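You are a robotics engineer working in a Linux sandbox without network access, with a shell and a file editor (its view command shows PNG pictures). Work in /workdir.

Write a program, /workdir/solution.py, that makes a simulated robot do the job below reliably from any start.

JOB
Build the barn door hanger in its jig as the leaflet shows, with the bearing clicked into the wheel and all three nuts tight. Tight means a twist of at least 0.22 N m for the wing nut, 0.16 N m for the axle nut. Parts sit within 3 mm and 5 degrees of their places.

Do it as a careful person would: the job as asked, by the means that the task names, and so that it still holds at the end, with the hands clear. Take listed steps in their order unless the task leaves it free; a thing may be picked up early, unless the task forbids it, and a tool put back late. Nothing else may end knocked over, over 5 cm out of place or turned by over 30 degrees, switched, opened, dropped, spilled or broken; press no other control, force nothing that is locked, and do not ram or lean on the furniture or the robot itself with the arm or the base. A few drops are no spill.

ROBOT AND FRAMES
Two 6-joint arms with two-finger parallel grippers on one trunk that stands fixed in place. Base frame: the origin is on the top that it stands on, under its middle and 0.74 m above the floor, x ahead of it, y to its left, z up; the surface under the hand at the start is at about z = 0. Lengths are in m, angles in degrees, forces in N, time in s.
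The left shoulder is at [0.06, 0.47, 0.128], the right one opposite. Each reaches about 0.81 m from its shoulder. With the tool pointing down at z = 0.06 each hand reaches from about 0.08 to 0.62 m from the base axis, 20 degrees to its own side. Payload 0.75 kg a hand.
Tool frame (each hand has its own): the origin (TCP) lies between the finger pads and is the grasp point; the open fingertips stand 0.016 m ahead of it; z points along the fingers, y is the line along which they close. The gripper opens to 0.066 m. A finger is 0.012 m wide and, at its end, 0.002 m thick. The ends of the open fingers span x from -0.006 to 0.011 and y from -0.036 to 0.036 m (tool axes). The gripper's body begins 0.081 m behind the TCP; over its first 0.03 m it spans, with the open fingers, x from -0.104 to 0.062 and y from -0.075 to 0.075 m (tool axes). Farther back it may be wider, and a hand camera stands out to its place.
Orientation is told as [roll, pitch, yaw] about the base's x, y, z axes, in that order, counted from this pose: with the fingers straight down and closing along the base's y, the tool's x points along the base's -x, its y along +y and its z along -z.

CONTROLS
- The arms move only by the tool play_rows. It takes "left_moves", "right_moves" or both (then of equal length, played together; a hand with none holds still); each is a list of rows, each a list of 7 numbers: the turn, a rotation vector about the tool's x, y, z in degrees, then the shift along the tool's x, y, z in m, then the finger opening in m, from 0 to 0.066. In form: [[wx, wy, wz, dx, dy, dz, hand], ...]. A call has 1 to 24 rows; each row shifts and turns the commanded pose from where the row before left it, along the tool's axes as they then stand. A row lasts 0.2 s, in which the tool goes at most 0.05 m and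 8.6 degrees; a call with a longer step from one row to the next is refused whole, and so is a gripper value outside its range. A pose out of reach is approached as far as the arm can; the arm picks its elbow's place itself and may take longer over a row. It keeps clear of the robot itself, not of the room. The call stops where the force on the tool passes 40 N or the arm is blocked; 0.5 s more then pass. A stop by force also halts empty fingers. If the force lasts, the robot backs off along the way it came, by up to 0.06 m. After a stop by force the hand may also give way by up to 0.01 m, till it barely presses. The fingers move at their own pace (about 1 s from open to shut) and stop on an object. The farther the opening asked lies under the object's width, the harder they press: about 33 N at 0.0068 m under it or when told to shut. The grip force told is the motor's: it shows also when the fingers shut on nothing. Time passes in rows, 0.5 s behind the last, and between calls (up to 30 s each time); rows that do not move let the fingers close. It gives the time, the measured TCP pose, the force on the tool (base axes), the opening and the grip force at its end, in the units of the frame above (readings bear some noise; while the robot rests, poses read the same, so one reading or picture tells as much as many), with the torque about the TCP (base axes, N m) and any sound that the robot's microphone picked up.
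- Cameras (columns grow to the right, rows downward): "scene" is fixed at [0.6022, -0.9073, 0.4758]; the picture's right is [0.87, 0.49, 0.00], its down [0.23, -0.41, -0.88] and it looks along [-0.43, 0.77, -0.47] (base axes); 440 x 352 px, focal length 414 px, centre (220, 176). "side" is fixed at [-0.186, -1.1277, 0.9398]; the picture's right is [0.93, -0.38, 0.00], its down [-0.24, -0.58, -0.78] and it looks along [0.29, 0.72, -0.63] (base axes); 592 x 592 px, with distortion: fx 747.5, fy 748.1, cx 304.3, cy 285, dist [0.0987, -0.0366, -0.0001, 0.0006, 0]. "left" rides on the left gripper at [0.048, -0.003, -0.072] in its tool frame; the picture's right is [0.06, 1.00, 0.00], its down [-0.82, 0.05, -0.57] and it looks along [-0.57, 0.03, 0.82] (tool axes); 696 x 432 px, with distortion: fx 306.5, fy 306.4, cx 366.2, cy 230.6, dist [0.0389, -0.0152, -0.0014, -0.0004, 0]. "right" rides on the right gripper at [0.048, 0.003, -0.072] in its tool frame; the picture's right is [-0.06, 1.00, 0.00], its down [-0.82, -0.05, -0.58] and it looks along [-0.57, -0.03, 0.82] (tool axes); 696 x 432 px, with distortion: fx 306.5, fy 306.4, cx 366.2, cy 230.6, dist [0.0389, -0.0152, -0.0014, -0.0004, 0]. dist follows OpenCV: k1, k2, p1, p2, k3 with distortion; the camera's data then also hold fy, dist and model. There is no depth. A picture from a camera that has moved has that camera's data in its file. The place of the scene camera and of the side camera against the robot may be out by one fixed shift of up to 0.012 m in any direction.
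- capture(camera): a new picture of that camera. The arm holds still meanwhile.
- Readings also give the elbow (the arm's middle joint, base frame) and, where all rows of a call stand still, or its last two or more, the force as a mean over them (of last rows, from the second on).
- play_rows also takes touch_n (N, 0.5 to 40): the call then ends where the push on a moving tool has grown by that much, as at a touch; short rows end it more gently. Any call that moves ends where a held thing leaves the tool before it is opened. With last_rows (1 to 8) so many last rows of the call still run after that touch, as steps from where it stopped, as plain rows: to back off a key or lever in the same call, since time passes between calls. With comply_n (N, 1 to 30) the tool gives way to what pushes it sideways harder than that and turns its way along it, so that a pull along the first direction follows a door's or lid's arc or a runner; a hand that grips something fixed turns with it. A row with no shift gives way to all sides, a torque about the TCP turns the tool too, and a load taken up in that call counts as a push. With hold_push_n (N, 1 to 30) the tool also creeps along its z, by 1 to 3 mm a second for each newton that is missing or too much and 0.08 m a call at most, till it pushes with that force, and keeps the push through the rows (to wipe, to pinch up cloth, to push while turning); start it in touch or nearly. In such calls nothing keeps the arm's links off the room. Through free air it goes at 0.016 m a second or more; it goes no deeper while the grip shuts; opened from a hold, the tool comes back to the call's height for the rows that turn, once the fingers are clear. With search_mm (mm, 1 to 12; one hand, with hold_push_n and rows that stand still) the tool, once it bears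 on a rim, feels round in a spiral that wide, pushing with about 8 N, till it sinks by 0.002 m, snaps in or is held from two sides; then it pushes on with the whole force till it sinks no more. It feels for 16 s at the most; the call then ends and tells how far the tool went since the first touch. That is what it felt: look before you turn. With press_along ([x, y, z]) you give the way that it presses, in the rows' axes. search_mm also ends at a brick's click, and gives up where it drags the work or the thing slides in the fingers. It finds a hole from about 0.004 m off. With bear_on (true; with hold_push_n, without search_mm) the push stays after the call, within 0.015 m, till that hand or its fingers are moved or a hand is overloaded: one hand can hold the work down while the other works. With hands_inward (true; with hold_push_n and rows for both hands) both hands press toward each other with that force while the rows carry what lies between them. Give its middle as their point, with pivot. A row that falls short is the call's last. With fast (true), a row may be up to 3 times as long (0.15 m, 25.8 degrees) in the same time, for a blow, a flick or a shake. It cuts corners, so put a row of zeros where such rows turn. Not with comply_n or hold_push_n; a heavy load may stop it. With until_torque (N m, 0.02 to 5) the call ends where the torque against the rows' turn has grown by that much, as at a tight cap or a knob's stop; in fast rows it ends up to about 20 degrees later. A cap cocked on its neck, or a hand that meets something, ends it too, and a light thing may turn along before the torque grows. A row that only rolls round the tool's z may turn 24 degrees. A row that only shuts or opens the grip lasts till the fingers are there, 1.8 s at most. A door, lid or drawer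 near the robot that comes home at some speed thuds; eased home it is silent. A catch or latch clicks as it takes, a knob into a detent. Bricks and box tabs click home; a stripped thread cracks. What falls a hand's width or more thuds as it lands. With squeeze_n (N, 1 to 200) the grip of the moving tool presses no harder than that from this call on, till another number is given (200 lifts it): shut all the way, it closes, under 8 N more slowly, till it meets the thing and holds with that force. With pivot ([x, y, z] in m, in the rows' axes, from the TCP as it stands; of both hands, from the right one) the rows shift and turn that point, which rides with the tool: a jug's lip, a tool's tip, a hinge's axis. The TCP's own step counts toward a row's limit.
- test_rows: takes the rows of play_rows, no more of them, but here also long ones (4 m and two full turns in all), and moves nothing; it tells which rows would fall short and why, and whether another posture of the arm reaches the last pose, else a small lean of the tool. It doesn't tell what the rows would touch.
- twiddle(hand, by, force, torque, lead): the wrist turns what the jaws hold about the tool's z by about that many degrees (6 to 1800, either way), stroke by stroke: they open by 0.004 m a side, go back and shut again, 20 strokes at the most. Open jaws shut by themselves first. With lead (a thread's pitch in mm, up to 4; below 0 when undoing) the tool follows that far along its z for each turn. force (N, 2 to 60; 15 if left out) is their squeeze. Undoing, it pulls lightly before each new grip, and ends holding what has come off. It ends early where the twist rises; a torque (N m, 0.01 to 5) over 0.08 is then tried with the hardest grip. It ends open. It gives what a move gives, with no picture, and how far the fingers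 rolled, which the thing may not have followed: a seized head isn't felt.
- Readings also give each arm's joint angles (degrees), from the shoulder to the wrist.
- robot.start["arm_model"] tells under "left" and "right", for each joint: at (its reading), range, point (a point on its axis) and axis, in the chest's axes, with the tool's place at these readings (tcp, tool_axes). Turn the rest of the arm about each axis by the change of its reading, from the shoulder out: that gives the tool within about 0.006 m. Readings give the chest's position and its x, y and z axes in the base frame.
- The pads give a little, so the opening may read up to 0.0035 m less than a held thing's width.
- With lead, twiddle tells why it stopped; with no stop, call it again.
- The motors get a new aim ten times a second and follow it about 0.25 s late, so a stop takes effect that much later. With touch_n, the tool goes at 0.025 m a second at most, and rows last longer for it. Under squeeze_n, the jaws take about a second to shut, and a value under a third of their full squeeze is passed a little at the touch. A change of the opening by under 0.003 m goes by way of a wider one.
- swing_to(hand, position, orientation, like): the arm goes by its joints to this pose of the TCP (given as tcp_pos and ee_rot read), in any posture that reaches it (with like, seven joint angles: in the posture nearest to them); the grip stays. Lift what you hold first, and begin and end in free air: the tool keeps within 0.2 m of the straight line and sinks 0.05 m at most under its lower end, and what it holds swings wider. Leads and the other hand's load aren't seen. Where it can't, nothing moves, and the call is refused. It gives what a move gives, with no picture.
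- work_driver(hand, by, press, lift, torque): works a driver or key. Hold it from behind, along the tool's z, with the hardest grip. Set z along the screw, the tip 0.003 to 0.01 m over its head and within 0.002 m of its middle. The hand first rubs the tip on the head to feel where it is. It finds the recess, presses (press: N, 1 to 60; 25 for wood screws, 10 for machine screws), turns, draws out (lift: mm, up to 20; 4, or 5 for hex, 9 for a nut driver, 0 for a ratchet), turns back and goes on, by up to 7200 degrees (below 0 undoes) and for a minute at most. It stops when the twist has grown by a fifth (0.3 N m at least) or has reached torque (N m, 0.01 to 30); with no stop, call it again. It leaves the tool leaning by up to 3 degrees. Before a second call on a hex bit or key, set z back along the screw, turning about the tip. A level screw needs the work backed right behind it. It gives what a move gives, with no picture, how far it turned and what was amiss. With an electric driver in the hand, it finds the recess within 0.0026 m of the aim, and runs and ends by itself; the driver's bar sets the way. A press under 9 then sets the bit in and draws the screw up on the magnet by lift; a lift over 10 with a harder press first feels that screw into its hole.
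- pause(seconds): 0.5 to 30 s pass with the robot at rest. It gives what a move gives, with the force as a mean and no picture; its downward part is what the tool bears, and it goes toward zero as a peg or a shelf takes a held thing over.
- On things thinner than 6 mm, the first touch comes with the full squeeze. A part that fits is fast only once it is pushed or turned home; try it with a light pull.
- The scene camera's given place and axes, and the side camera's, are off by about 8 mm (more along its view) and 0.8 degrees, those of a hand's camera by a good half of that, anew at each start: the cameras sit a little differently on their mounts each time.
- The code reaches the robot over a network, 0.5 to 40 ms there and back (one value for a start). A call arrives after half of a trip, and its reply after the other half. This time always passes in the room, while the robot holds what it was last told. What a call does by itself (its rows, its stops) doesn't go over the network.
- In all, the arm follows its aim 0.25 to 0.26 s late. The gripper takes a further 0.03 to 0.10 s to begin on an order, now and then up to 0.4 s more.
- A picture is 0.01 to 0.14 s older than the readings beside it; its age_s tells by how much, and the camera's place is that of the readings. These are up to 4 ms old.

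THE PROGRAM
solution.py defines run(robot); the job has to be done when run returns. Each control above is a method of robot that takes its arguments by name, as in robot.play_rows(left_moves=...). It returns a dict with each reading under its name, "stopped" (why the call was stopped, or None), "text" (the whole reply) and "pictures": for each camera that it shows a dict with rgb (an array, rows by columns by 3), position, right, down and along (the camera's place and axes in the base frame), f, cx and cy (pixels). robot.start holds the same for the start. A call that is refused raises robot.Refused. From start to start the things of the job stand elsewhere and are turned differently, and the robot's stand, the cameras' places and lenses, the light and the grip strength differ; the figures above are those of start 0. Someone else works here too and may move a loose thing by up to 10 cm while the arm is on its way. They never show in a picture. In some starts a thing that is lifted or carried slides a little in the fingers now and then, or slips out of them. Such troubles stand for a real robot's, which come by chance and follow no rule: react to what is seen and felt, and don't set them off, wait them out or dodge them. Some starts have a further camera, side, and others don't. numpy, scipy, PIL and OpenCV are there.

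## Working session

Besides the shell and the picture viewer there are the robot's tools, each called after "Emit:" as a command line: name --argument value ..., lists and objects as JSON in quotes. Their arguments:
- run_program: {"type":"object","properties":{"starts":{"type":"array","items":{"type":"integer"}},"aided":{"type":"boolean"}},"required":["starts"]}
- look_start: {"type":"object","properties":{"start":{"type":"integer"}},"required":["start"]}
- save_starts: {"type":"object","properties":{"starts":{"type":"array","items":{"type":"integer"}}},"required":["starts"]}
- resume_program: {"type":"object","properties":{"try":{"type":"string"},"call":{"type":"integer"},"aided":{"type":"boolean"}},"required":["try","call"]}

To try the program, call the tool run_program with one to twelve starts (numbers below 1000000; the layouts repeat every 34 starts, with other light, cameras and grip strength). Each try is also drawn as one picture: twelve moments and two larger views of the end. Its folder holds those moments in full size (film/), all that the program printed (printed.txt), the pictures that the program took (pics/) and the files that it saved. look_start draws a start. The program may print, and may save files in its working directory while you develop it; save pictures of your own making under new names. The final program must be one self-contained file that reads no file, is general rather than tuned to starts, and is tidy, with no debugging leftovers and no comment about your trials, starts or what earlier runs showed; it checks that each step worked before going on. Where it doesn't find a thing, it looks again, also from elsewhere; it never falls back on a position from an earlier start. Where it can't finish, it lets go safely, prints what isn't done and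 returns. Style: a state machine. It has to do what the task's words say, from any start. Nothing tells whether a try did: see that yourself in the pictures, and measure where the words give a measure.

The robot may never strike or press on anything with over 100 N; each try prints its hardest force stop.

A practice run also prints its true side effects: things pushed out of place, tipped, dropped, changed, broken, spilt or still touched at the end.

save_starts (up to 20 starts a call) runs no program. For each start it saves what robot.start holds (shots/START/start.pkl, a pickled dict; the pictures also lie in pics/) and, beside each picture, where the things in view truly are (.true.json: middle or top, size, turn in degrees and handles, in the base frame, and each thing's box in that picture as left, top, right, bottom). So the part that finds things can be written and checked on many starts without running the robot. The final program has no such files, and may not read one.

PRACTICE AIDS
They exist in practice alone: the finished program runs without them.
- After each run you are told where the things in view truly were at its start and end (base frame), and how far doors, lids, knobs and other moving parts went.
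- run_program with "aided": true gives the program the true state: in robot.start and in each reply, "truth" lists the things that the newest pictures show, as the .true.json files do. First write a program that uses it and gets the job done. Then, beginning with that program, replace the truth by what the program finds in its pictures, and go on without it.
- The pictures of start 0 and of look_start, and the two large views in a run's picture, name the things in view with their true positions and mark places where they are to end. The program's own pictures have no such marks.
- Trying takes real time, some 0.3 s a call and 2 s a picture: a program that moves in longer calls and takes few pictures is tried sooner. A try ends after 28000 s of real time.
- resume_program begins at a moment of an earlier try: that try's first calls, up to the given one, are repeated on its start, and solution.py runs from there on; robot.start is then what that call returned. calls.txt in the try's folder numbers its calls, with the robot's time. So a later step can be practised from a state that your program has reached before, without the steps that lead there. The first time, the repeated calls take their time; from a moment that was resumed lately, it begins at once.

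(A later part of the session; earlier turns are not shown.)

```bash
cd /workdir; cat src/40_finding* src/50_arm*
```

```text
# ---------------------------------------------------------- finding things

def bench_colour(views):
    """The commonest colour between an arm and the middle of the bench, as it would be without overexposure."""
    between = shift(0.2, views[0].arm.shoulder[1] / 2)
    plans = [view.plan(between, 0.15, 0.2, 5 * MM, view.smooth(1.5)) for view in views]
    colours = np.vstack([colour[shown] for colour, shown in plans]) + 1
    red, _, blue = np.median(colours, 0)
    dimmer = colours[(0.75 * red < colours[:, 0]) & (colours[:, 0] < min(red, 247))]
    return np.float32(np.median(dimmer / dimmer[:, 2:], 0) * blue)


def unclipped(colour, bench):
    """A picture with the overexposed channels of bench and of white things restored."""
    blue, grey = colour[..., 2:], bench * np.float32([0.88, 1, 1.22])
    white = grey * np.maximum((colour / grey).max(-1, keepdims=True), 1.25)
    wood = (blue < 1.12 * bench[2]) * blue * bench / bench[2]
    return np.where(colour > 249, np.maximum(colour, np.where(blue > 249, white, wood)), colour)


def tints(view):
    """Lightness, redness and blueness of each pixel against the bench round it."""
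    if view.tints is None:
        ratio = np.log(unclipped(view.smooth(0.5), view.arm.bench) + 4) - np.log(view.arm.bench + 4)
        tint = np.dstack([ratio.mean(-1), ratio[..., 0] - ratio[..., 1], ratio[..., 2] - ratio[..., 1]])
        bare = np.float32((abs(tint) < [0.6, 0.05, 0.08]).all(-1) & (tint[..., 0] < 0.3) & (view.free > 0))
        total, count = (cv2.blur(cv2.blur(layer, (91, 91)), (61, 61)) for layer in (tint * bare[..., None], bare))
        view.tints = tint - total / (count[..., None] + 0.03)
    return view.tints


def colour_test(*ranges):
    """A test of how well tints keep to ranges of lightness, redness and blueness, from 0 to 1."""
    low, high = np.float32(ranges).T
    softness = np.float32([0.1, 0.025, 0.04])
    return lambda tint: np.exp(-np.square((tint - np.clip(tint, low, high)) / softness).sum(-1))


def either(*tests):
    return lambda tint: np.max([test(tint) for test in tests], 0)


def other_than(*tests):
    return lambda tint: 1 - either(*tests)(tint)


ANY = (-9, 9)
BENCH = colour_test((-0.35, 0.3), (-0.04, 0.04), (-0.06, 0.06))
HOLE = colour_test((-9, -0.6), ANY, ANY)
SHADE = colour_test((-9, -0.12), ANY, ANY)
PALE = colour_test((0.14, 9), (-0.3, 0.02), ANY)
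STEEL = colour_test((-0.35, 9), (-0.25, -0.06), (0.14, 0.4))
RIM = colour_test((-0.1, 9), (-0.25, 0.05), (0.05, 0.4))
WHITE = colour_test((0.12, 9), (-0.25, -0.06), (0.12, 0.4))
BLACK = colour_test((-2, -0.2), (-0.22, -0.06), (0.14, 0.4))
ORANGE = colour_test((-0.5, 0.5), (0.1, 0.9), (-0.6, 0.1))
BRASS = colour_test((-0.9, 0.6), (-0.2, 0.11), (-0.5, -0.15))
WALNUT = colour_test((-0.8, 0.05), (0.06, 0.2), (-0.03, 0.09))


@dataclass(frozen=True)
class Look:
    """How a part looks from above: rings (from and to in millimetres, colour), and the likeness it must reach."""
    kind: Kind
    par: float
    rings: tuple

    def likeness(self, tint, shown, step, turn=0.0):
        """For each cell of a plan, how well the rings fit round it. The stile's are rectangles."""
        length, scores = STILE_HALF[0] - STILE_HALF[1] if self.kind is STILE else 0, 1.0
        for inner, outer, test in self.rings:
            cells = np.stack(np.meshgrid(*[span(length + 1.4 * outer * MM, step)] * 2), -1) @ rot_z(turn)[:2, :2]
            radius = ((abs(cells) - [length, 0]).max(-1) if length else norm(cells, axis=-1)) / MM
            ring = np.float32((inner <= radius) & (radius <= outer))
            hits, seen = (cv2.filter2D(np.float32(layer), -1, ring / ring.sum(), borderType=cv2.BORDER_CONSTANT)
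                          for layer in (test(tint) * shown, shown))
            scores = scores * np.maximum(hits, 0) / np.maximum(seen, 0.95 if length else 0.6)
        return scores


STILE_LOOK = Look(STILE, 0.45, ((0, 24, WALNUT), (34, 44, other_than(WALNUT))))
TOPPLED_LOOK = Look(WING_NUT, 0.14, ((5, 17, STEEL), (22, 27, other_than(STEEL, BLACK))))
LOOKS = (Look(WING_NUT, 0.45, ((0, 3, HOLE), (5, 7, STEEL), (8.5, 10.5, SHADE), (11, 15, other_than(STEEL, BLACK)))),
         Look(SPACER, 0.7, ((0, 3.5, SHADE), (6.3, 8.6, WHITE), (11.5, 17, other_than(STEEL)))),
         Look(WHEEL, 0.72, ((8, 15, BLACK), (17, 28, BLACK), (33, 38, other_than(BLACK)))),
         Look(BEARING, 0.5, ((0, 3.5, SHADE), (8.7, 11.5, ORANGE), (13.2, 14.8, RIM))),
         Look(WASHER, 0.55, ((0, 4, other_than(STEEL, HOLE)), (7, 10, STEEL), (13, 17, other_than(STEEL)))),
         Look(WASHER, 0.55, ((0, 18, other_than(SHADE)), (7, 10, STEEL), (13, 20, PALE), (38, 44, other_than(PALE)))),
         Look(AXLE_NUT, 0.65, ((0, 3.5, HOLE), (7, 13, either(BRASS, PALE)), (17, 22, other_than(BRASS, PALE)))))


def bare_bench(view, half, step):
    """Which cells of a plan round the base show the bench's wood; paper is a little bluer."""
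    tint, shown = view.plan(np.eye(4), half, half, step, tints(view))
    return shown & (BENCH(tint) > 0.5) & (tint[..., 2] < 0.045)


def find_jig(views):
    """The picture that shows the jig best, and the jig's rough pose in it, either way round."""
    found = [(*align_jig(view, levelled(view.pose, 0), 0.4, 90 * DEG, 7 * MM), view) for view in views]
    _, jig, view = max(found, key=lambda entry: entry[0])
    return view, align_jig(view, jig)[1]


def right_way_round(view, jig):
    """The jig's pose or its half turn, whichever has its studs where the picture shows them."""
    def score(pose):
        studs = np.vstack([stud_outline(view, pose, stud) for stud in STUDS])
        return match(view, studs, pose, lattice(span(3 * MM, 0.5 * MM), span(2 * MM, 0.5 * MM), [0])).max()

    return max(jig, jig @ spin(np.pi), key=score)


def block_turn(view, pose):
    """The washer's pose turned so that its x runs along the ridge of the block under it."""
    outline = np.vstack([rectangle(20 * MM, 7 * MM, 0), rectangle(*BLOCK_HALF, -9 * MM)])
    shifts = lattice(span(2 * MM, 1 * MM), span(2 * MM, 1 * MM), [0])
    return max((pose @ spin(angle) for angle in span(90 * DEG, 2 * DEG)),
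               key=lambda turned: match(view, outline, turned, shifts, 1.2).max())


def peaks(scores, par, middle, step):
    """Score and place of each local best in a plan's scores that reaches par."""
    cells = np.argwhere((scores >= cv2.dilate(scores, np.ones((15, 15)))) & (scores >= par))
    centre = np.array(scores.shape) // 2
    return [(scores[tuple(cell)], carry(middle, np.r_[(cell - centre)[::-1], 0] * step)) for cell in cells]


def hole_contrast(view, stile):
    """How much darker than the wood round it the paler of a stile's holes is, of those in view."""
    contrasts = []
    for x in STILE_HOLES:
        hole, wood = (view.project(carry(stile, circle(radius * MM, STILE.height, x)[:, :3])) for radius in (2, 8))
        if view.shows(wood).all():
            contrasts.append(lookup(tints(view), wood)[:, 0].mean() - lookup(tints(view), hole)[:, 0].mean())
    return min(contrasts, default=0)


def stile_sightings(views, room):
    """Long patches of its colour, pieced together from all pictures, that have the stile's holes."""
    middle, step, par = shift(z=STILE.height), 6 * MM, room.rigour * STILE_LOOK.par
    tint, shown = map(np.array, zip(*[view.plan(middle, MAP_HALF, MAP_HALF, step, tints(view)) for view in views]))
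    likeliest = np.argmax((WALNUT(tint) + 1) * shown, 0)
    plan = [layers[(likeliest, *np.indices(likeliest.shape))] for layers in (tint, shown)]
    patches = [(score, shift(*point[:2]) @ spin(turn)) for turn in np.arange(0, np.pi, 5 * DEG)
               for score, point in peaks(STILE_LOOK.likeness(*plan, step, turn), par, middle, step)]
    sightings = []
    for score, rough in sorted(patches, key=lambda patch: -patch[0])[:4]:
        view = max(views, key=lambda one: one.shows(one.project(carry(rough, STILE.edges[:, :3]))).mean()
                   - 100 * one.pixel_size(rough[:3, 3]))
        rough = room.resting_place(view, (rough @ middle)[:3, 3], STILE) @ spin(yaw_of(rough))
        for turn in (0, np.pi):
            pose = refine(view, STILE, rough @ spin(turn), 14 * MM).pose
            if hole_contrast(view, pose) > 0.25:
                sightings.append((score + hole_contrast(view, pose), view, Part(STILE, levelled(pose, rough[2, 3]))))
    return sightings


def round_sightings(view, room, kinds):
    """Parts other than the stile that a picture seems to show on the jig or amid bare bench."""
    middle, step, sightings = levelled(view.pose, 10 * MM), 1.5 * MM, []
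    plan = view.plan(middle, 0.55, 0.4, step, tints(view))
    for look in (look for look in LOOKS if look.kind in kinds):
        for score, point in peaks(look.likeness(*plan, step), room.rigour * look.par, middle, step):
            pose = room.resting_place(view, point, look.kind)
            tint, shown = view.plan(make_pose(point), 0.05, 0.05, 5 * MM, tints(view))
            on_jig = room.surface(pose[:3, 3]) > 0
            mounted = any(apart(make_pose(view.behind(point, done.seat + done.kind.face)), room.place(done)) < 12 * MM
                          for done in room.mounted[1:])
            if not mounted and (on_jig or BENCH(tint)[shown].mean() > 0.3):
                sightings.append((score - 100 * view.pixel_size(point) - 0.15 * on_jig, view, Part(look.kind, pose)))
    return sightings


def turned_as_seen(view, part):
    """A part's pose with the turn that a picture shows, where that matters to the grasp."""
    if part.kind is WING_NUT:
        return wing_turn(view, part.pose)
    return block_turn(view, part.pose) if part.pose[2, 3] == RIDGE_TOP else part.pose


def find_parts(views, room, kinds):
    """The likeliest loose parts within reach, as many of each kind as are listed."""
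    sightings = stile_sightings(views, room) if STILE in kinds else []
    for view in views:
        sightings += round_sightings(view, room, kinds)
    parts = []
    for _, view, part in sorted(sightings, key=lambda sighting: room.let_downs(sighting[2]) - sighting[0]):
        wanted = sum(other.kind is part.kind for other in parts) < kinds.count(part.kind) and room.let_downs(part) < 2
        if (wanted and all(apart(part.pose, other.pose) > 15 * MM for other in parts)
                and any(0.1 < arm.polar(part.pose @ FINGERS_DOWN)[1] < 0.75 for arm in room.arms)):
            parts.append(Part(part.kind, turned_as_seen(view, part)))
    return parts


def find_toppled(views, room):
    """A level pose under the wing tips of a wing nut that lies on its side, with x toward its top; or None."""
    sightings = [(0.6, None)]
    for view in views:
        middle, step = levelled(view.pose, 7 * MM), 1.5 * MM
        plan = view.plan(middle, 0.4, 0.4, step, tints(view))
        for _, point in peaks(TOPPLED_LOOK.likeness(*plan, step), TOPPLED_LOOK.par, middle, step):
            if (room.gaps(point) > 0 and room.read_map(room.bare, point[None]) > -0.015
                    and room.read_map(room.open, point[None]) > 0.02):
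                found = fit_toppled(view, point)
                faces = [(wing + wing.mean(0)) / 2 for wing in WINGS]
                steel = min(STEEL(lookup(tints(view), view.project(carry(found.pose, face)))).mean() for face in faces)
                tips, top = carry(found.pose, [0, 0, WING_TIPS]), found.pose[:2, 2]
                if steel > 0.4:
                    sightings.append((found.found.mean(), shift(*tips[:2]) @ spin(np.arctan2(top[1], top[0]))))
    return max(sightings, key=lambda sighting: sighting[0])[1]


def find_close(view, part, rigour):
    """Exact pose of a part in a close picture; None unless it lies near where it was."""
    kind, z = part.kind, part.pose[2, 3]
    if kind is STILE:
        found = fit_stile(view, refine(view, kind, part.pose, 30 * MM).pose, 30 * MM)
        sure = found.support > 0.35 and hole_contrast(view, found.pose) > 0.35
        return levelled(found.pose, found.pose[2, 3]) if sure else None
    middle, step = part.pose @ shift(z=kind.face), 0.7 * MM
    plan = view.plan(middle, 70 * MM, 70 * MM, step, tints(view))
    seen = [peak for look in LOOKS if look.kind is kind
            for peak in peaks(look.likeness(*plan, step), 0.85 * rigour * look.par, middle, step)
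            if norm(peak[1] - middle[:3, 3]) < 25 * MM]
    if not seen:
        return None
    point = max(seen, key=lambda peak: peak[0])[1]
    heights = (RIDGE_TOP, 0) if kind is WASHER and z in (RIDGE_TOP, 0) else (z,)
    turn = spin(yaw_of(part.pose))
    fits = {z: refine(view, kind, shift(*view.behind(point, z + kind.face)[:2], z) @ turn) for z in heights}
    z = max(fits, key=lambda height: fits[height].support)
    if fits[z].support < 0.2:
        return None
    pose = levelled(fits[z].pose, z)
    return block_turn(view, pose) if z == RIDGE_TOP else pose


def hide_mounted(view, jig, mounted):
    for done in mounted:
        view.hide_solid(carry(jig @ shift(done.x, 0, done.seat), done.kind.solid()))


def sight_studs(view, jig, step, mounted):
    """The jig's pose in a close picture, made to fit a step's studs above all; None if they don't show."""
    free = view.free.copy()
    hide_mounted(view, jig, mounted)
    edges = fit(view, JIG_EDGES, jig, doubt(2, 1, 0.3, 0.3), (7, 5, 3, 2))
    view.free = free
    foot = max([STRAP_TOP] + [done.seat + done.kind.face for done in mounted if step.studs[0] in done.studs])
    outline = np.vstack([stud_outline(view, edges.pose, STUDS[i], foot) for i in step.studs])
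    shifts = lattice(span(2.4 * MM, 0.2 * MM), span(2.4 * MM, 0.2 * MM), [0])
    scores = match(view, outline, edges.pose, shifts) * (1 - (norm(shifts, axis=1) / (6 * MM))**2)
    studs = fit(view, outline, edges.pose @ make_pose(shifts[scores.argmax()]), doubt(1, 0.05, 0.01, 0.01), (2, 2))
    return studs.pose if studs.support > 0.35 else edges.pose if edges.support > 0.4 else None


def shows_face(view, kind, pose, others):
    """Whether the face round a part's hole has its colour in a picture, where other tubes do not hide it."""
    inner, outer, test = next((look.rings[1] for look in LOOKS if look.kind is kind), STILE_LOOK.rings[0])
    face = rims(*[(radius, kind.face / MM) for radius in np.linspace(max(inner, 5), outer, 3)])
    pixels = view.project(carry(pose, unhidden(face, carry(inv(pose), view.pose[:3, 3]), others)[:, :3]))
    shown = view.shows(pixels)
    return test(lookup(tints(view), pixels)) @ shown > 0.55 * shown.sum()


def fit_on_stud(view, seat, step):
    """The best fit of a round part or a wing nut, at any height from its seat to the stud's top."""
    kind, play = step.kind, span(0.6 * MM, 0.3 * MM)
    shifts, best = lattice(play, play, span(2 * MM, 0.5 * MM)), (-1, None, None)
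    for height in np.arange(0, step.top - step.seat, 4 * MM):
        pose = seat @ shift(z=height)
        stud = STUDS[step.studs[0]].tubes(step.seat + height)
        scores = match(view, kind.outline(view, pose, stud), pose, shifts)
        best = max(best, (scores.max(), stud, pose @ make_pose(shifts[scores.argmax()])), key=lambda entry: entry[0])
    _, stud, pose = best
    if kind is WING_NUT:
        pose = wing_turn(view, pose)
    return fit(view, kind.outline(view, pose, stud), pose, doubt(0.3, 1, 0.01, 3 if kind is WING_NUT else 0.3), (2, 2))


def find_on_stud(view, jig, step):
    """The pose of a step's part on its studs, at whatever height, or None."""
    seat = jig @ shift(step.x, 0, step.seat)
    found = fit_stile(view, seat, 1.5 * MM) if step.kind is STILE else fit_on_stud(view, seat, step)
    height = (inv(jig) @ found.pose)[2, 3]
    sure = (found.support > (0.4 if step.kind is STILE else 0.2) and height > step.seat - 5 * MM
            and shows_face(view, step.kind, found.pose, STUDS[step.studs[0]].tubes(height)))
    return found.pose if sure else None
# -------------------------------------------------------------------- arms

class Trouble(Exception):
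    """A step did not go as planned."""


OPEN = 0.066


class Arm:
    """One arm with its camera. Poses are true ones: the readings with the joints' errors taken out."""

    ERROR_DOUBT = np.r_[np.array([1.5, 1, 1, 3, 2, 2, 0.4, 0.4]) * DEG, 1.5 * MM]

    def __init__(self, robot, side):
        self.robot, self.side = robot, side
        self.inward = 1 if side == "right" else -1
        self.shoulder = np.array(robot.start["arm_model"][side]["point"][1]) + robot.start["chest position"]
        self.errors = np.zeros(9)   # offsets of the joints, two sags and a height
        self.grip = OPEN            # the opening that is asked for
        self.slack = np.zeros(6)    # how far each joint's command leads it
        self.heard = ""
        self.bench = None           # the bench's colour in this hand's camera
        self.read(robot.start)
        self.command = self.command_for(self.joints)
        picture = robot.start["pictures"][side]
        self.mount = fit_mount(picture, inv(self.told) @ camera_pose(picture), self.opening)

    def read(self, reply):
        self.reply = {key: value for key, value in reply.items() if key != "pictures"}
        turn = Rotation.from_euler("xyz", self.reading("ee_rot"), degrees=True).as_matrix()
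        self.told = make_pose(self.reading("tcp_pos"), turn) @ FINGERS_DOWN
        self.joints = inverse(self.shoulder, self.told)

    def reading(self, name):
        return np.array(self.reply[f"{self.side}_{name}"], float)

    @property
    def opening(self):
        return float(self.reading("opening"))

    @property
    def push(self):
        return self.reading("contact_force")[2]

    @property
    def pose(self):
        return self.true_pose(self.joints, self.errors)

    @staticmethod
    def joint_errors(joints, errors):
        """Fixed offsets of the six joints, and the sag of shoulder and elbow."""
        forearm = np.sin(joints[1] + joints[2])
        whole_arm = 0.7 * np.sin(joints[1] + 0.2) + 0.5 * forearm
        return errors[:6] + [0, errors[6] * whole_arm, errors[7] * forearm, 0, 0, 0]

    def true_pose(self, joints, errors):
        return shift(z=errors[8]) @ forward(self.shoulder, joints + self.joint_errors(joints, errors))

    def joints_for(self, pose):
        joints = inverse(self.shoulder, shift(z=-self.errors[8]) @ pose)
        return joints - self.joint_errors(joints - self.errors[:6], self.errors)

    def stretch(self, pose):
        """Distance of the wrist from the shoulder."""
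        return norm(pose[:3, 3] - pose[:3, 2] * HAND - self.shoulder)

    def heading(self, pose):
        offset = pose[:2, 3] - self.shoulder[:2]
        return np.arctan2(offset[1], offset[0])

    def polar(self, pose):
        """A tool pose as heading and radius about the shoulder, height, roll, and lean about two axes."""
        local = spin(-self.heading(pose)) @ shift(*-self.shoulder[:2]) @ pose @ FINGERS_DOWN
        lean = np.cross([0, 0, 1], local[:3, 2]) / np.sinc(lean_of(local) / np.pi)
        roll = -yaw_of(from_step([0, 0, 0, *-lean]) @ local)
        return np.array([self.heading(pose), local[0, 3], local[2, 3], roll, *lean[:2]])

    def from_polar(self, heading, radius, z, roll=0.0, lean_x=0.0, lean_y=0.0):
        return (shift(*self.shoulder[:2]) @ spin(heading) @ from_step([radius, 0, z, lean_x, lean_y, 0])
                @ spin(-roll) @ FINGERS_DOWN)

    def reach(self, joints):
        return norm(forward(self.shoulder, joints)[:2, 3] - self.shoulder[:2])

    def command_for(self, joints):
        """The commanded pose under which the arm's weight brings it to rest at these joint readings."""
        droop = np.array([0, 2.7 * self.reach(joints), 0.5 * np.sin(joints[1] + joints[2]), 0, 0.1, 0]) * DEG
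        return forward(self.shoulder, joints - droop)

    def friction_band(self, joints):
        """How far each joint's command must lead before the joint moves."""
        return np.array([0.2, 0.05 + 1.25 * self.reach(joints), 0.4, 0.15, 0.08, 0.15]) * DEG

    def rows(self, poses):
        rows = []
        for before, after in zip(poses, poses[1:]):
            step = to_step(inv(before) @ after)
            if norm(step[:3]) > 0.049 or norm(step[3:]) > 8.5 * DEG:
                rows += self.rows([before, before @ from_step(step / 2), after])
            else:
                rows.append([*(step[3:] / DEG), *step[:3], self.grip])
        return rows

    def allows(self, poses):
        """Asks the robot whether the arm gets through these poses without meeting the robot itself."""
        some = [poses[i] for i in np.unique(np.linspace(0, len(poses) - 1, 22).round().astype(int))]
        aims = [self.command] + [self.command_for(self.joints_for(pose)) for pose in some]
        steps = [to_step(inv(before) @ after) for before, after in zip(aims, aims[1:])]
        rows = np.array([[*(step[3:] / DEG), *step[:3], self.grip] for step in steps]).tolist()
        return "every row is in reach" in self.robot.test_rows(**{f"{self.side}_moves": rows})["text"]

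    def play(self, rows, **options):
        """Plays rows; returns why they were stopped, if they were."""
        for first in range(0, len(rows), 24):
            some = np.array(rows[first:first + 24], float)
            self.read(self.robot.play_rows(**{f"{self.side}_moves": some.tolist()}, **options))
            self.heard += str(self.reply.get("heard") or "")
            for row in some:
                self.command = self.command @ from_step([*row[3:6], *row[:3] * DEG])
            if self.reply["stopped"] or "hold_push_n" in options or "out of reach" in self.reply["text"]:
                self.command, self.slack = self.command_for(self.joints), np.zeros(6)
                return self.reply["stopped"]
        return None

    def play_through(self, rows, **options):
        stopped = self.play(rows, **options)
        if stopped:
            raise Trouble(stopped)

    def shift_row(self, change=(0, 0, 0)):
        """A row that shifts the command by a vector given in the base's axes."""
        return [0, 0, 0, *(self.pose[:3, :3].T @ change), self.grip]

    def follow(self, poses, pace=0.04):
        """Moves through poses, each joint's aim leading by its friction. Short moves keep any further lead."""
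        way = [self.joints] + [self.joints_for(pose) for pose in poses]
        further = wrap(inverse(self.shoulder, self.command)
                       - inverse(self.shoulder, self.command_for(self.joints + self.slack))) * (len(poses) < 5)
        aims, lead = [self.command], self.slack
        for before, after in zip(way, way[1:]):
            lead = np.where(abs(after - before) > 0.04 * DEG, np.sign(after - before) * self.friction_band(after), lead)
            step = to_step(inv(forward(self.shoulder, before)) @ forward(self.shoulder, after))
            turn = max(norm(step[3:]), abs(after - before).max() / 2)
            count = int(max(norm(step[:3]) / pace, turn / (7.8 * DEG))) + 1
            aims += [self.command_for(joints + lead + further) for joints in np.linspace(before, after, count + 1)[1:]]
        self.play_through(self.rows(aims))
        band, last = self.friction_band(self.joints), self.joints - way[-2]
        rest = np.clip(lead + way[-1] - self.joints, -band, band)
        self.slack = np.where(abs(last) > 0.15 * DEG, np.sign(last) * band, rest)

    def move(self, pose, pace=0.03):
        """Moves the tool in a straight line."""
        start = self.pose
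        step = to_step(inv(start) @ pose)
        count = int(max(norm(step[:3]) / 0.03, norm(step[3:]) / (15 * DEG))) + 1
        self.follow([start @ from_step(step * k / count) for k in range(1, count + 1)], pace)

    def rise(self, height, pace=0.02):
        if height > 1 * MM:
            self.move(shift(z=height) @ self.pose, pace)

    def nudge(self, change):
        """Shifts the tool a little without turning its command, allowing for the slack of each joint."""
        start, band = self.joints, self.friction_band(self.joints)
        slope = np.array([to_step(inv(self.told) @ forward(self.shoulder, start + d))
                          for d in np.eye(6) * 1e-6]).T / 1e-6
        per_shift = inv(slope)[:, :3]
        wanted = self.pose[:3, :3].T @ change
        aim = wanted.copy()
        for _ in range(40):
            lead = self.slack + per_shift @ aim
            aim += 0.5 * (wanted - slope[:3] @ (lead - np.clip(lead, -band, band)))
        aim = wanted + np.clip(aim - wanted, -14 * MM, 14 * MM)
        self.play_through([[0, 0, 0, *aim, self.grip]])
        self.slack = np.clip(self.slack + per_shift @ aim - (self.joints - start), -band, band)

    def settle(self, place, within=1.3 * MM):
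        """Nudges the tool through free air till it is that near to a place along each of its own axes."""
        for _ in range(5):
            miss = carry(inv(self.pose), place)
            if (abs(miss) < within).all():
                return
            self.nudge(self.pose[:3, :3] @ np.clip(0.7 * miss * (abs(miss) > within / 2), -4 * MM, 4 * MM))

    def relax(self):
        """Takes the lead off the joints, so that the tool does not creep on."""
        relaxed = forward(self.shoulder, inverse(self.shoulder, self.command) - self.slack)
        self.play_through(self.rows([self.command, relaxed]))
        self.slack = np.zeros(6)

    def sink(self, place, stride=8 * MM, gently=0.0, load=5, steer=2 * MM):
        """Goes on down to a place in ever smaller steps, steering sideways; False if something bears it first."""
        free = self.push
        for count in range(40):
            miss = place - self.pose[:3, 3]
            if miss[2] > -0.6 * MM:
                return True
            drop = np.clip(-0.5 * (miss[2] + gently), 1.2 * MM, stride)
            self.nudge(np.r_[np.clip(0.75 * miss[:2], -steer, steer), -drop])
            if count < 2 and (place - self.pose[:3, 3] - miss)[2] > 0.75 * drop:
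                free = max(free, self.push)
            if self.push > max(free, 3) + load:
                return False
        return False

    def ease(self, distance=2.5 * MM):
        """Takes the push off by raising the command; the joints' friction keeps the tool where it is."""
        self.play_through([self.shift_row([0, 0, distance])])

        self.grip = float(np.clip(opening, 0, OPEN))
        self.play([self.shift_row()] * 2)

    def holds(self, width):
        return -4 * MM < self.opening - width < 2 * MM

    def look(self):
        """A picture of this hand's camera, taken at rest, with the fingers masked."""
        self.play([self.shift_row()])
        picture = self.robot.capture(camera=self.side)["pictures"][self.side]
        view = View(picture, self.pose @ self.mount)
        view.arm, view.joints = self, self.joints
        hide_fingers(view, self.pose, self.opening)
        return view

    def correct(self, view):
        """Gives an earlier picture the camera pose that the newest calibration makes of it."""
        view.pose = self.true_pose(view.joints, self.errors) @ self.mount


class Calibration:
    """Finds the jig's pose and both arms' joint errors from all sightings of the jig."""

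    def __init__(self, arms, jig):
        self.arms, self.jig, self.sightings = arms, jig, []

    def add(self, view, found):
        """Notes a fit of the jig in a picture."""
        noise = np.diag(doubt(0.5, 0.5, 0.12, 0.12)**2)
        spread = inv(found.information + np.diag(doubt(100, 100, 30, 30)**-2)) + noise
        if not self.sightings:
            self.jig = levelled(found.pose, 0)
        seen = view.arm.mount @ inv(view.pose) @ found.pose
        self.sightings.append((view.arm, view.joints, seen, np.linalg.cholesky(inv(spread)).T))

    def solve(self):
        def unpack(values):
            errors = {arm: values[3 + 9 * i:12 + 9 * i] for i, arm in enumerate(self.arms)}
            return shift(*values[:2]) @ spin(values[2]), errors

        def misses(values):
            jig, errors = unpack(values)
            return np.array([scale @ to_step(inv(arm.true_pose(joints, errors[arm]) @ seen) @ jig)
                             for arm, joints, seen, scale in self.sightings])

        values = np.concatenate([self.jig[:2, 3], [yaw_of(self.jig)]] + [arm.errors for arm in self.arms])
        prior = np.r_[0, 0, 0, np.tile(Arm.ERROR_DOUBT**-2, len(self.arms))]
        error = misses(values)
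        slope = np.array([(misses(values + d) - error).ravel() for d in np.eye(len(values)) * 1e-6]).T / 1e-6
        for tolerance in (1e6, 100, 10, 4, 4):
            weight = np.repeat(1 / (1 + (error**2).mean(1) / tolerance), 6)
            values = values - np.linalg.solve(slope.T @ (slope * weight[:, None]) + np.diag(prior),
                                              slope.T @ (weight * error.ravel()) + prior * values)
            error = misses(values)
        self.jig, errors = unpack(values)
        for arm in self.arms:
            arm.errors = errors[arm]
```

```bash
cd /workdir; cat src/60_room*
```

```text
# ------------------------------------------------- the room and ways in it

POLE = np.array([[0.005, 0, 0.03], [-0.17, 0, 0.5]])
FINGER_BALLS = np.array([[0, 0, -0.04, 0.03], [0, 0.035, 0, 0.02], [0, -0.035, 0, 0.02]])
HAND_BALLS = np.array([[0, 0.04, -0.1, 0.037], [0, -0.04, -0.1, 0.037], [0.03, 0, -0.095, 0.033],
                       [-0.093, 0, -0.12, 0.035], [0, 0, -0.17, 0.04], [0, 0, -0.22, 0.04]])
NO_LOAD = np.zeros((0, 4))
KNUCKLES = np.array([[0, 0.019, -0.038], [0, -0.019, -0.038]])
LONGEST_STRETCH = 0.596
TALL = 0.28                 # nothing on the bench stands higher
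HOVER = 40 * MM
RELAY_COST = 4
MAP_HALF, MAP_STEP = 0.9, 0.01


class Room:
    """What is known of the bench: the jig, the loose parts, and where something tall may stand."""

    def __init__(self, arms):
        self.arms = arms
        self.jig = None
        self.parts = []
        self.rigour = 1.0       # share of the usual likeness that is asked of a part
        self.phantoms = []      # where a close look has found no such part
        self.misses = []        # grasps that have failed
        self.voids = []         # where nothing has borne a part that was to be set down
        self.mounted = []       # the steps that are done
        self.bare = None        # map of the distance to anything unknown that is not bare bench
        self.open = None        # map of the distance to any large patch of that
        self.footing = None     # outline round what stands on the bench; beyond it, the floor may pass for bench

    def place(self, step):
        """The pose on the bench under a step's place in the jig."""
        return self.jig @ shift(step.x)

    def chart(self, views):
        """Draws the maps from the pictures of a survey."""
        def distances(blocked):
            outside, inside = (cv2.distanceTransform(np.uint8(mask), cv2.DIST_L2, 5) for mask in (~blocked, blocked))
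            return (outside - inside) * MAP_STEP

        covered = ~np.any([bare_bench(view, MAP_HALF, MAP_STEP) for view in views], 0)
        x, y = np.meshgrid(span(MAP_HALF, MAP_STEP), span(MAP_HALF, MAP_STEP))
        cells = np.stack([x, y, 0 * x], -1)
        known = (gap_to_box(self.jig, JIG_HALF, cells) < 0.03) | (norm(cells, axis=-1) < 0.1)
        for arm in self.arms:
            known |= norm((cells - arm.shoulder)[..., :2], axis=-1) < 0.14
        strange = cv2.medianBlur(np.uint8(covered), 5) | covered
        disc = cv2.getStructuringElement(cv2.MORPH_ELLIPSE, (9, 9))
        patches = cv2.morphologyEx(strange & ~known, cv2.MORPH_OPEN, disc)
        self.bare = distances(covered & (self.gaps(cells) > 0.025))
        self.open = distances(cv2.dilate(patches, np.ones((5, 5))) & strange > 0)
        standing = [POLE[0], *(arm.shoulder for arm in self.arms), *(part.pose[:3, 3] for part in self.parts),
                    *carry(self.jig, JIG_EDGES[:, :3])]
        self.footing = cv2.convexHull(np.float32([point[:2] for point in standing]))

    @staticmethod
    def read_map(chart, points):
        return lookup(chart, (points[:, :2] + MAP_HALF) / MAP_STEP)

    def risk(self, pose, load=NO_LOAD):
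        """How near a hand at this pose and its load come to the pole, the arms' feet, tall things and the bench."""
        balls = np.vstack([HAND_BALLS, FINGER_BALLS, load])
        centres, radii, knuckles = carry(pose, balls[:, :3]), balls[:, 3], carry(pose, KNUCKLES)
        pole = gap_to_rod(*POLE, centres) - np.interp(centres[:, 2], [0.06, 0.14], [0.05, 0.028]) - radii
        tall = np.maximum(self.read_map(self.open, centres), centres[:, 2] - TALL) - radii
        low = centres[:, 2] - radii - 0.05 * (gap_to_box(self.jig, JIG_HALF, centres) < 0.02)
        gaps = [pole - 0.03, np.maximum(tall, -0.05) / 2, low[:len(HAND_BALLS)] - 0.035]
        for arm in self.arms:
            gaps.append(gap_to_rod(arm.shoulder * [1, 1, 0], arm.shoulder, centres) - 0.06 - radii)
            gaps.append(2.5 * (norm((knuckles - arm.shoulder)[:, :2], axis=1) + 0.41 * knuckles[:, 2] - 0.171))
        return np.square(np.minimum(np.concatenate(gaps), 0) / 0.015).sum()

    def gaps(self, points, skip=None):
        """Level distance of points from the jig and the loose parts."""
        boxes = [(self.jig, BOARD), (self.jig, (JIG_HALF[0], 12 * MM))]
        boxes += [(self.place(step), STILE_HALF) for step in self.mounted[:1]]
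        boxes += [(part.pose, BLOCK_HALF if part.kind is WASHER else part.kind.half)
                  for part in self.parts if part is not skip]
        return np.min([gap_to_box(pose, half, points) for pose, half in boxes], 0)

    def let_downs(self, part):
        """How often a close look has found no such part at its place."""
        return sum(other.kind is part.kind and apart(other.pose, part.pose) < 15 * MM for other in self.phantoms)

    def under_stile(self, part):
        """Whether the mounted stile would overhang a part or leave the fingers no room beside it."""
        points = carry(part.pose, part.kind.solid())
        return part.kind is not STILE and gap_to_box(self.place(STEPS[0]), STILE_HALF, points).min() < 15 * MM

    def surface(self, point):
        """Height of what a loose part would lie on."""
        layers = [(self.jig, BOARD, 12 * MM), (self.jig, FRAME, STRAP_TOP)]
        layers += [(self.place(step), STILE_HALF, step.seat + STILE.height) for step in self.mounted[:1]]
        return max([0] + [z for pose, half, z in layers if gap_to_box(pose, half, point) < 0])

    def resting_place(self, view, point, kind):
        """Pose of a part whose face is seen in line with a point."""
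        for z in (STRAP_TOP + STILE.height, STRAP_TOP, 12 * MM, RIDGE_TOP if kind is WASHER else 0):
            place = view.behind(point, z + kind.face)
            if self.surface(place) > z - 0.5 * MM:
                break
        return shift(*place[:2], z)

    def headroom(self, point, radius):
        """The height at which a thing of that radius passes over all that lies round a point."""
        gap = gap_to_box(self.jig, (0.115, 0), point) - radius
        return np.interp(gap, [0.04, 0.09], [80 * MM, 42 * MM])

    def route(self, arm, goal, load=NO_LOAD, hang=FINGERTIP, radius=0.05):
        """The safest poses that lead round the shoulder to a goal, for a tool with something hanging under it."""
        start, end = arm.polar(arm.pose), arm.polar(goal)
        ways = [self.way(arm, [start, end], hang, radius)]
        for swerve, via in ((0, 0.36), (0, 0.27), (0.25, 0.6), (-0.25, 0.6), (0.45, 0.6), (-0.45, 0.6)):
            corners = [np.r_[corner[0] + swerve, np.clip(corner[1], 0.22, via), corner[2:]] for corner in (start, end)]
            ways.append(self.way(arm, [start, *corners, end], hang, radius))
        return min(ways, key=lambda way: max(self.risk(pose, load) for pose in way) + 0.01 * len(way)) + [goal]

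    def way(self, arm, corners, hang, radius):
        scales = np.array([0.08, 0.038, 0.038, 7.5 * DEG, 6 * DEG, 6 * DEG])
        legs = [np.linspace(a, b, int((abs(b - a) / scales).max()) + 1, endpoint=False)
                for a, b in zip(corners, corners[1:])]
        poses = []
        for polar in np.vstack(legs + [corners[-1]]):
            polar[2] = max(polar[2], hang + self.headroom(arm.from_polar(*polar)[:3, 3], radius))
            while arm.stretch(arm.from_polar(*polar)) > LONGEST_STRETCH:
                polar[1] -= 2 * MM
            poses.append(arm.from_polar(*polar))
        return poses


@dataclass
class Option:
    """A tool pose for some purpose, and how awkward it is."""
    cost: float
    arm: Arm
    pose: np.ndarray
    stroke: float = 0.0         # how far the wrist may roll from it
    outlook: np.ndarray = None  # a pose beside it from which to look
    hold: np.ndarray = None     # the pose in the tool's frame that a toppled nut is taken to have


def ranked(options):
    return sorted(options, key=lambda option: option.cost)


def awkwardness(room, arm, pose, load=NO_LOAD):
    """Infinite beyond the arm's reach; else it grows near obstacles, near its limits and with the wrist's roll."""
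    joints, stretch = arm.joints_for(pose), arm.stretch(pose)
    margin = np.minimum(joints - JOINT_LOW, JOINT_HIGH - joints).min()
    if stretch > LONGEST_STRETCH or margin < 0:
        return np.inf
    strain = (max(stretch - 0.57, 0) / 0.026)**2 + (max(7 * DEG - margin, 0) / (5 * DEG))**2
    return room.risk(pose, load) + strain + 0.08 * abs(joints[5])


def viewpoints(room, arm, target, distance, yaw):
    """Tool poses from which the hand's camera sees a point, as near to a distance and yaw as can be."""
    sight = np.array([-np.sin(17 * DEG), 0, np.cos(17 * DEG)])
    heading = arm.heading(make_pose(target))
    options = []
    for lean, turn, farther in product(np.arange(5) * 12 * DEG, span(180 * DEG, 30 * DEG), (0, 0.05, 0.12, 0.2)):
        pose = (make_pose(target) @ spin(heading) @ pitch(-lean) @ spin(yaw + turn - heading) @ FINGERS_DOWN
                @ make_pose(-arm.mount[:3, 3] - (distance + farther) * sight))
        if pose[2, 3] > 0.095:
            options.append(Option(awkwardness(room, arm, pose) + lean + abs(turn) + 6 * farther, arm, pose))
    return ranked(option for option in options if option.cost < 12)


def grasp_pose(part, turn, lean):
    """The tool round a part, turned against it and leaning about the line along which the fingers close."""
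    kind = part.kind
    return (part.pose @ shift(z=kind.tip + 3 * MM * abs(np.sin(lean))) @ spin(turn) @ FINGERS_DOWN @ pitch(lean)
            @ shift(-kind.ahead, 0, -FINGERTIP))


def opening_round(width):
    return min(OPEN, width + 13 * MM)


def crowding(room, pose, width, part=None):
    """The cost of how near fingers that are open round a width come to other things."""
    reach = opening_round(width) / 2
    fingers = lattice([-5 * MM, 11 * MM], [-reach - 7 * MM, -reach, reach, reach + 7 * MM], [0, FINGERTIP])
    return np.interp(room.gaps(carry(pose, fingers), part).min() / MM, [-20, -3, 0, 8], [14, 6, 2, 0])


def setbacks(room, arm, pose):
    """The cost of how often a grasp like this one has failed."""
    return 2.5 * sum(apart(pose, miss.pose) < 15 * MM and abs(wrap(yaw_of(pose) - yaw_of(miss.pose), np.pi)) < 10 * DEG
                     and lean_of(pose) > lean_of(miss.pose) - 12 * DEG for miss in room.misses if miss.arm is arm)


def grasps(room, arm, part):
    """Tool poses round a loose part. A wing nut that lies close by something can be taken from tip to tip."""
    kind = part.kind
    turns = np.arange(0, TURN, {STILE: np.pi, WING_NUT: np.pi / 2}.get(kind, 15 * DEG))

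    def option(turn, lean):
        pose = grasp_pose(part, turn, lean)
        cost = max(awkwardness(room, arm, pose), awkwardness(room, arm, pose @ shift(z=-HOVER)))
        if cost == np.inf:
            return Option(cost, arm, pose)
        cost += crowding(room, pose, kind.girth(inv(pose) @ part.pose), part) + setbacks(room, arm, pose)
        askew = 3 * abs(wrap(turn, np.pi)) if part.pose[2, 3] == RIDGE_TOP else 0
        return Option(cost + askew + (8 if kind is STILE else 5) * abs(lean), arm, pose)

    return ranked(best for lean in span(40 * DEG, 10 * DEG)
                  for best in ranked(option(turn, lean) for turn in turns)[:4 if kind is WING_NUT else 2]
                  if best.cost < np.inf)


def tip_grasps(room, nut):
    """Tool poses round a toppled wing nut. They lean toward its top, and the opposite lean will stand it up."""
    options = []
    for arm, (turn, most, back), share in product(room.arms, ((0, 35, -53), (180, -50, 38)), np.linspace(0, 1, 6)):
        lean = share * most * DEG
        pose = nut @ spin(turn * DEG) @ FINGERS_DOWN @ pitch(lean) @ shift((7 * lean - 3.6) * MM, 0, -FINGERTIP)
        upright = shift(z=WING_TIPS) @ spin(90 * DEG) @ FINGERS_DOWN @ pitch(back * DEG) @ shift(-3.6 * MM, 0, -12 * MM)
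        cost = awkwardness(room, arm, shift(z=20 * MM) @ pose) + crowding(room, pose, 2 * WING_NUT.radius)
        cost += setbacks(room, arm, pose) + 8 * abs(most * DEG - lean)
        options.append(Option(cost, arm, pose, hold=inv(upright)))
    return ranked(option for option in options if option.cost < 20)


def outlook(room, arm, tool, kind, hold):
    """From a tool pose that has the held part on its studs, one from which the camera sees past the part."""
    rim = kind.width / 2 + 20 * MM * lean_of(hold)
    asides = [(-rim - 7 * MM, 0, 0), (-rim - 2 * MM, 0, 0.5)]
    if kind is STILE:
        along = carry(hold, [STILE_HOLES[0], 0, 0])[0] - 20 * MM
        asides = [(along, -60 * MM, 0), (along, 60 * MM, 0.1), (0, -60 * MM, 0.5), (0, 60 * MM, 0.6)]
    options = []
    for x, y, cost in asides:
        pose = shift(*tool[:2, :2] @ [x, y], 20 * MM) @ tool
        options.append(Option(cost + awkwardness(room, arm, pose, kind.balls(hold)), arm, pose))
    return ranked(options)[0]


def mounts(room, arm, step, hold):
    """Tool poses that bring a held part over its studs; for a nut, each is the outset of a stroke."""
    place = room.jig @ shift(step.x, 0, step.top)
    if step.lead and (lean_of(hold) > 4 * DEG or step.kind.girth(hold) > step.kind.width):
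        return []
    if step.kind is STILE:
        poses = [place @ inv(hold)]
    else:
        straight = arm.polar(place @ inv(hold))[3]
        poses = [place @ spin(straight - roll) @ inv(hold) for roll in span(160 * DEG, 10 * DEG)]
    costs = [awkwardness(room, arm, shift(z=12 * MM) @ pose) for pose in poses]
    strokes = {WING_NUT: [22], AXLE_NUT: [30, 24, 18, 12, 6]}.get(step.kind, [0])
    options = []
    for i, pose in enumerate(poses):
        if costs[i] < np.inf:
            look = outlook(room, arm, pose, step.kind, hold)
            options += [Option(max(look.cost, *costs[i:i + count + 1]) + 0.04 * (strokes[0] - count), arm, pose,
                               count * 10 * DEG, look.pose) for count in strokes if i + count < len(poses)]
    return ranked(option for option in options if option.cost < 12)


def upright_mounts(room, arm, step):
    """The same for a part that is held straight from above."""
    part = Part(step.kind, np.eye(4))
    return ranked(option for turn in (0, np.pi) for option in mounts(room, arm, step, inv(grasp_pose(part, turn, 0))))


def picks(room, step, part):
    """Grasps of a part, each with the cost of mounting it or else of setting it down on the way."""
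    options = []
    for arm in room.arms:
        for grasp in grasps(room, arm, part)[:10]:
            onward = mounts(room, arm, step, inv(grasp.pose) @ part.pose)
            options.append(Option(grasp.cost + min([RELAY_COST] + [o.cost for o in onward[:1]]), arm, grasp.pose))
    return ranked(options)


def relays(room, arm, step, hold):
    """Tool poses that set a held part down on bare bench where it can be taken up well for its step."""
    kind, held = step.kind, arm.pose @ hold
    takers = [one for one in room.arms if upright_mounts(room, one, step)]
    outline = lattice(span(kind.half[0], kind.half[0] / 4), span(kind.half[1], kind.half[1]), [0])
    options = []
    for x, y in lattice(span(0.6, 0.03), span(0.6, 0.03)):
        beyond = max(-cv2.pointPolygonTest(room.footing, (x, y), True), 0)
        near = [taker for taker in takers if 0.2 < norm([x, y] - taker.shoulder[:2]) < 0.555]
        if not near or beyond > 0.09 or any(apart(shift(x, y), void) < 0.15 for void in room.voids):
            continue
        for yaw in np.arange(12) * 30 * DEG:
            spot = shift(x, y) @ spin(yaw)
            points = carry(spot, outline)
            gap = min(room.gaps(points).min(), room.read_map(room.bare, points).min() + 0.01)
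            if gap > 0.02 and (kind is STILE or gap_to_box(room.place(STEPS[0]), STILE_HALF, points).min() > 0.04):
                taking = min(awkwardness(room, taker, grasp_pose(Part(kind, spot), turn, 0))
                             for taker, turn in product(near, (0, np.pi)))
                cost = (awkwardness(room, arm, shift(z=HOVER) @ spot @ inv(hold), kind.balls(hold)) + taking
                        + 0.03 / gap + 2 * apart(spot, held) + 40 * beyond)
                options.append(Option(cost, arm, spot @ inv(hold)))
    best = ranked(option for option in options if option.cost < np.inf)[:12]
    for option in best:
        option.cost += min([20] + [pick.cost for pick in picks(room, step, Part(kind, option.pose @ hold))])
    return ranked(best)
```

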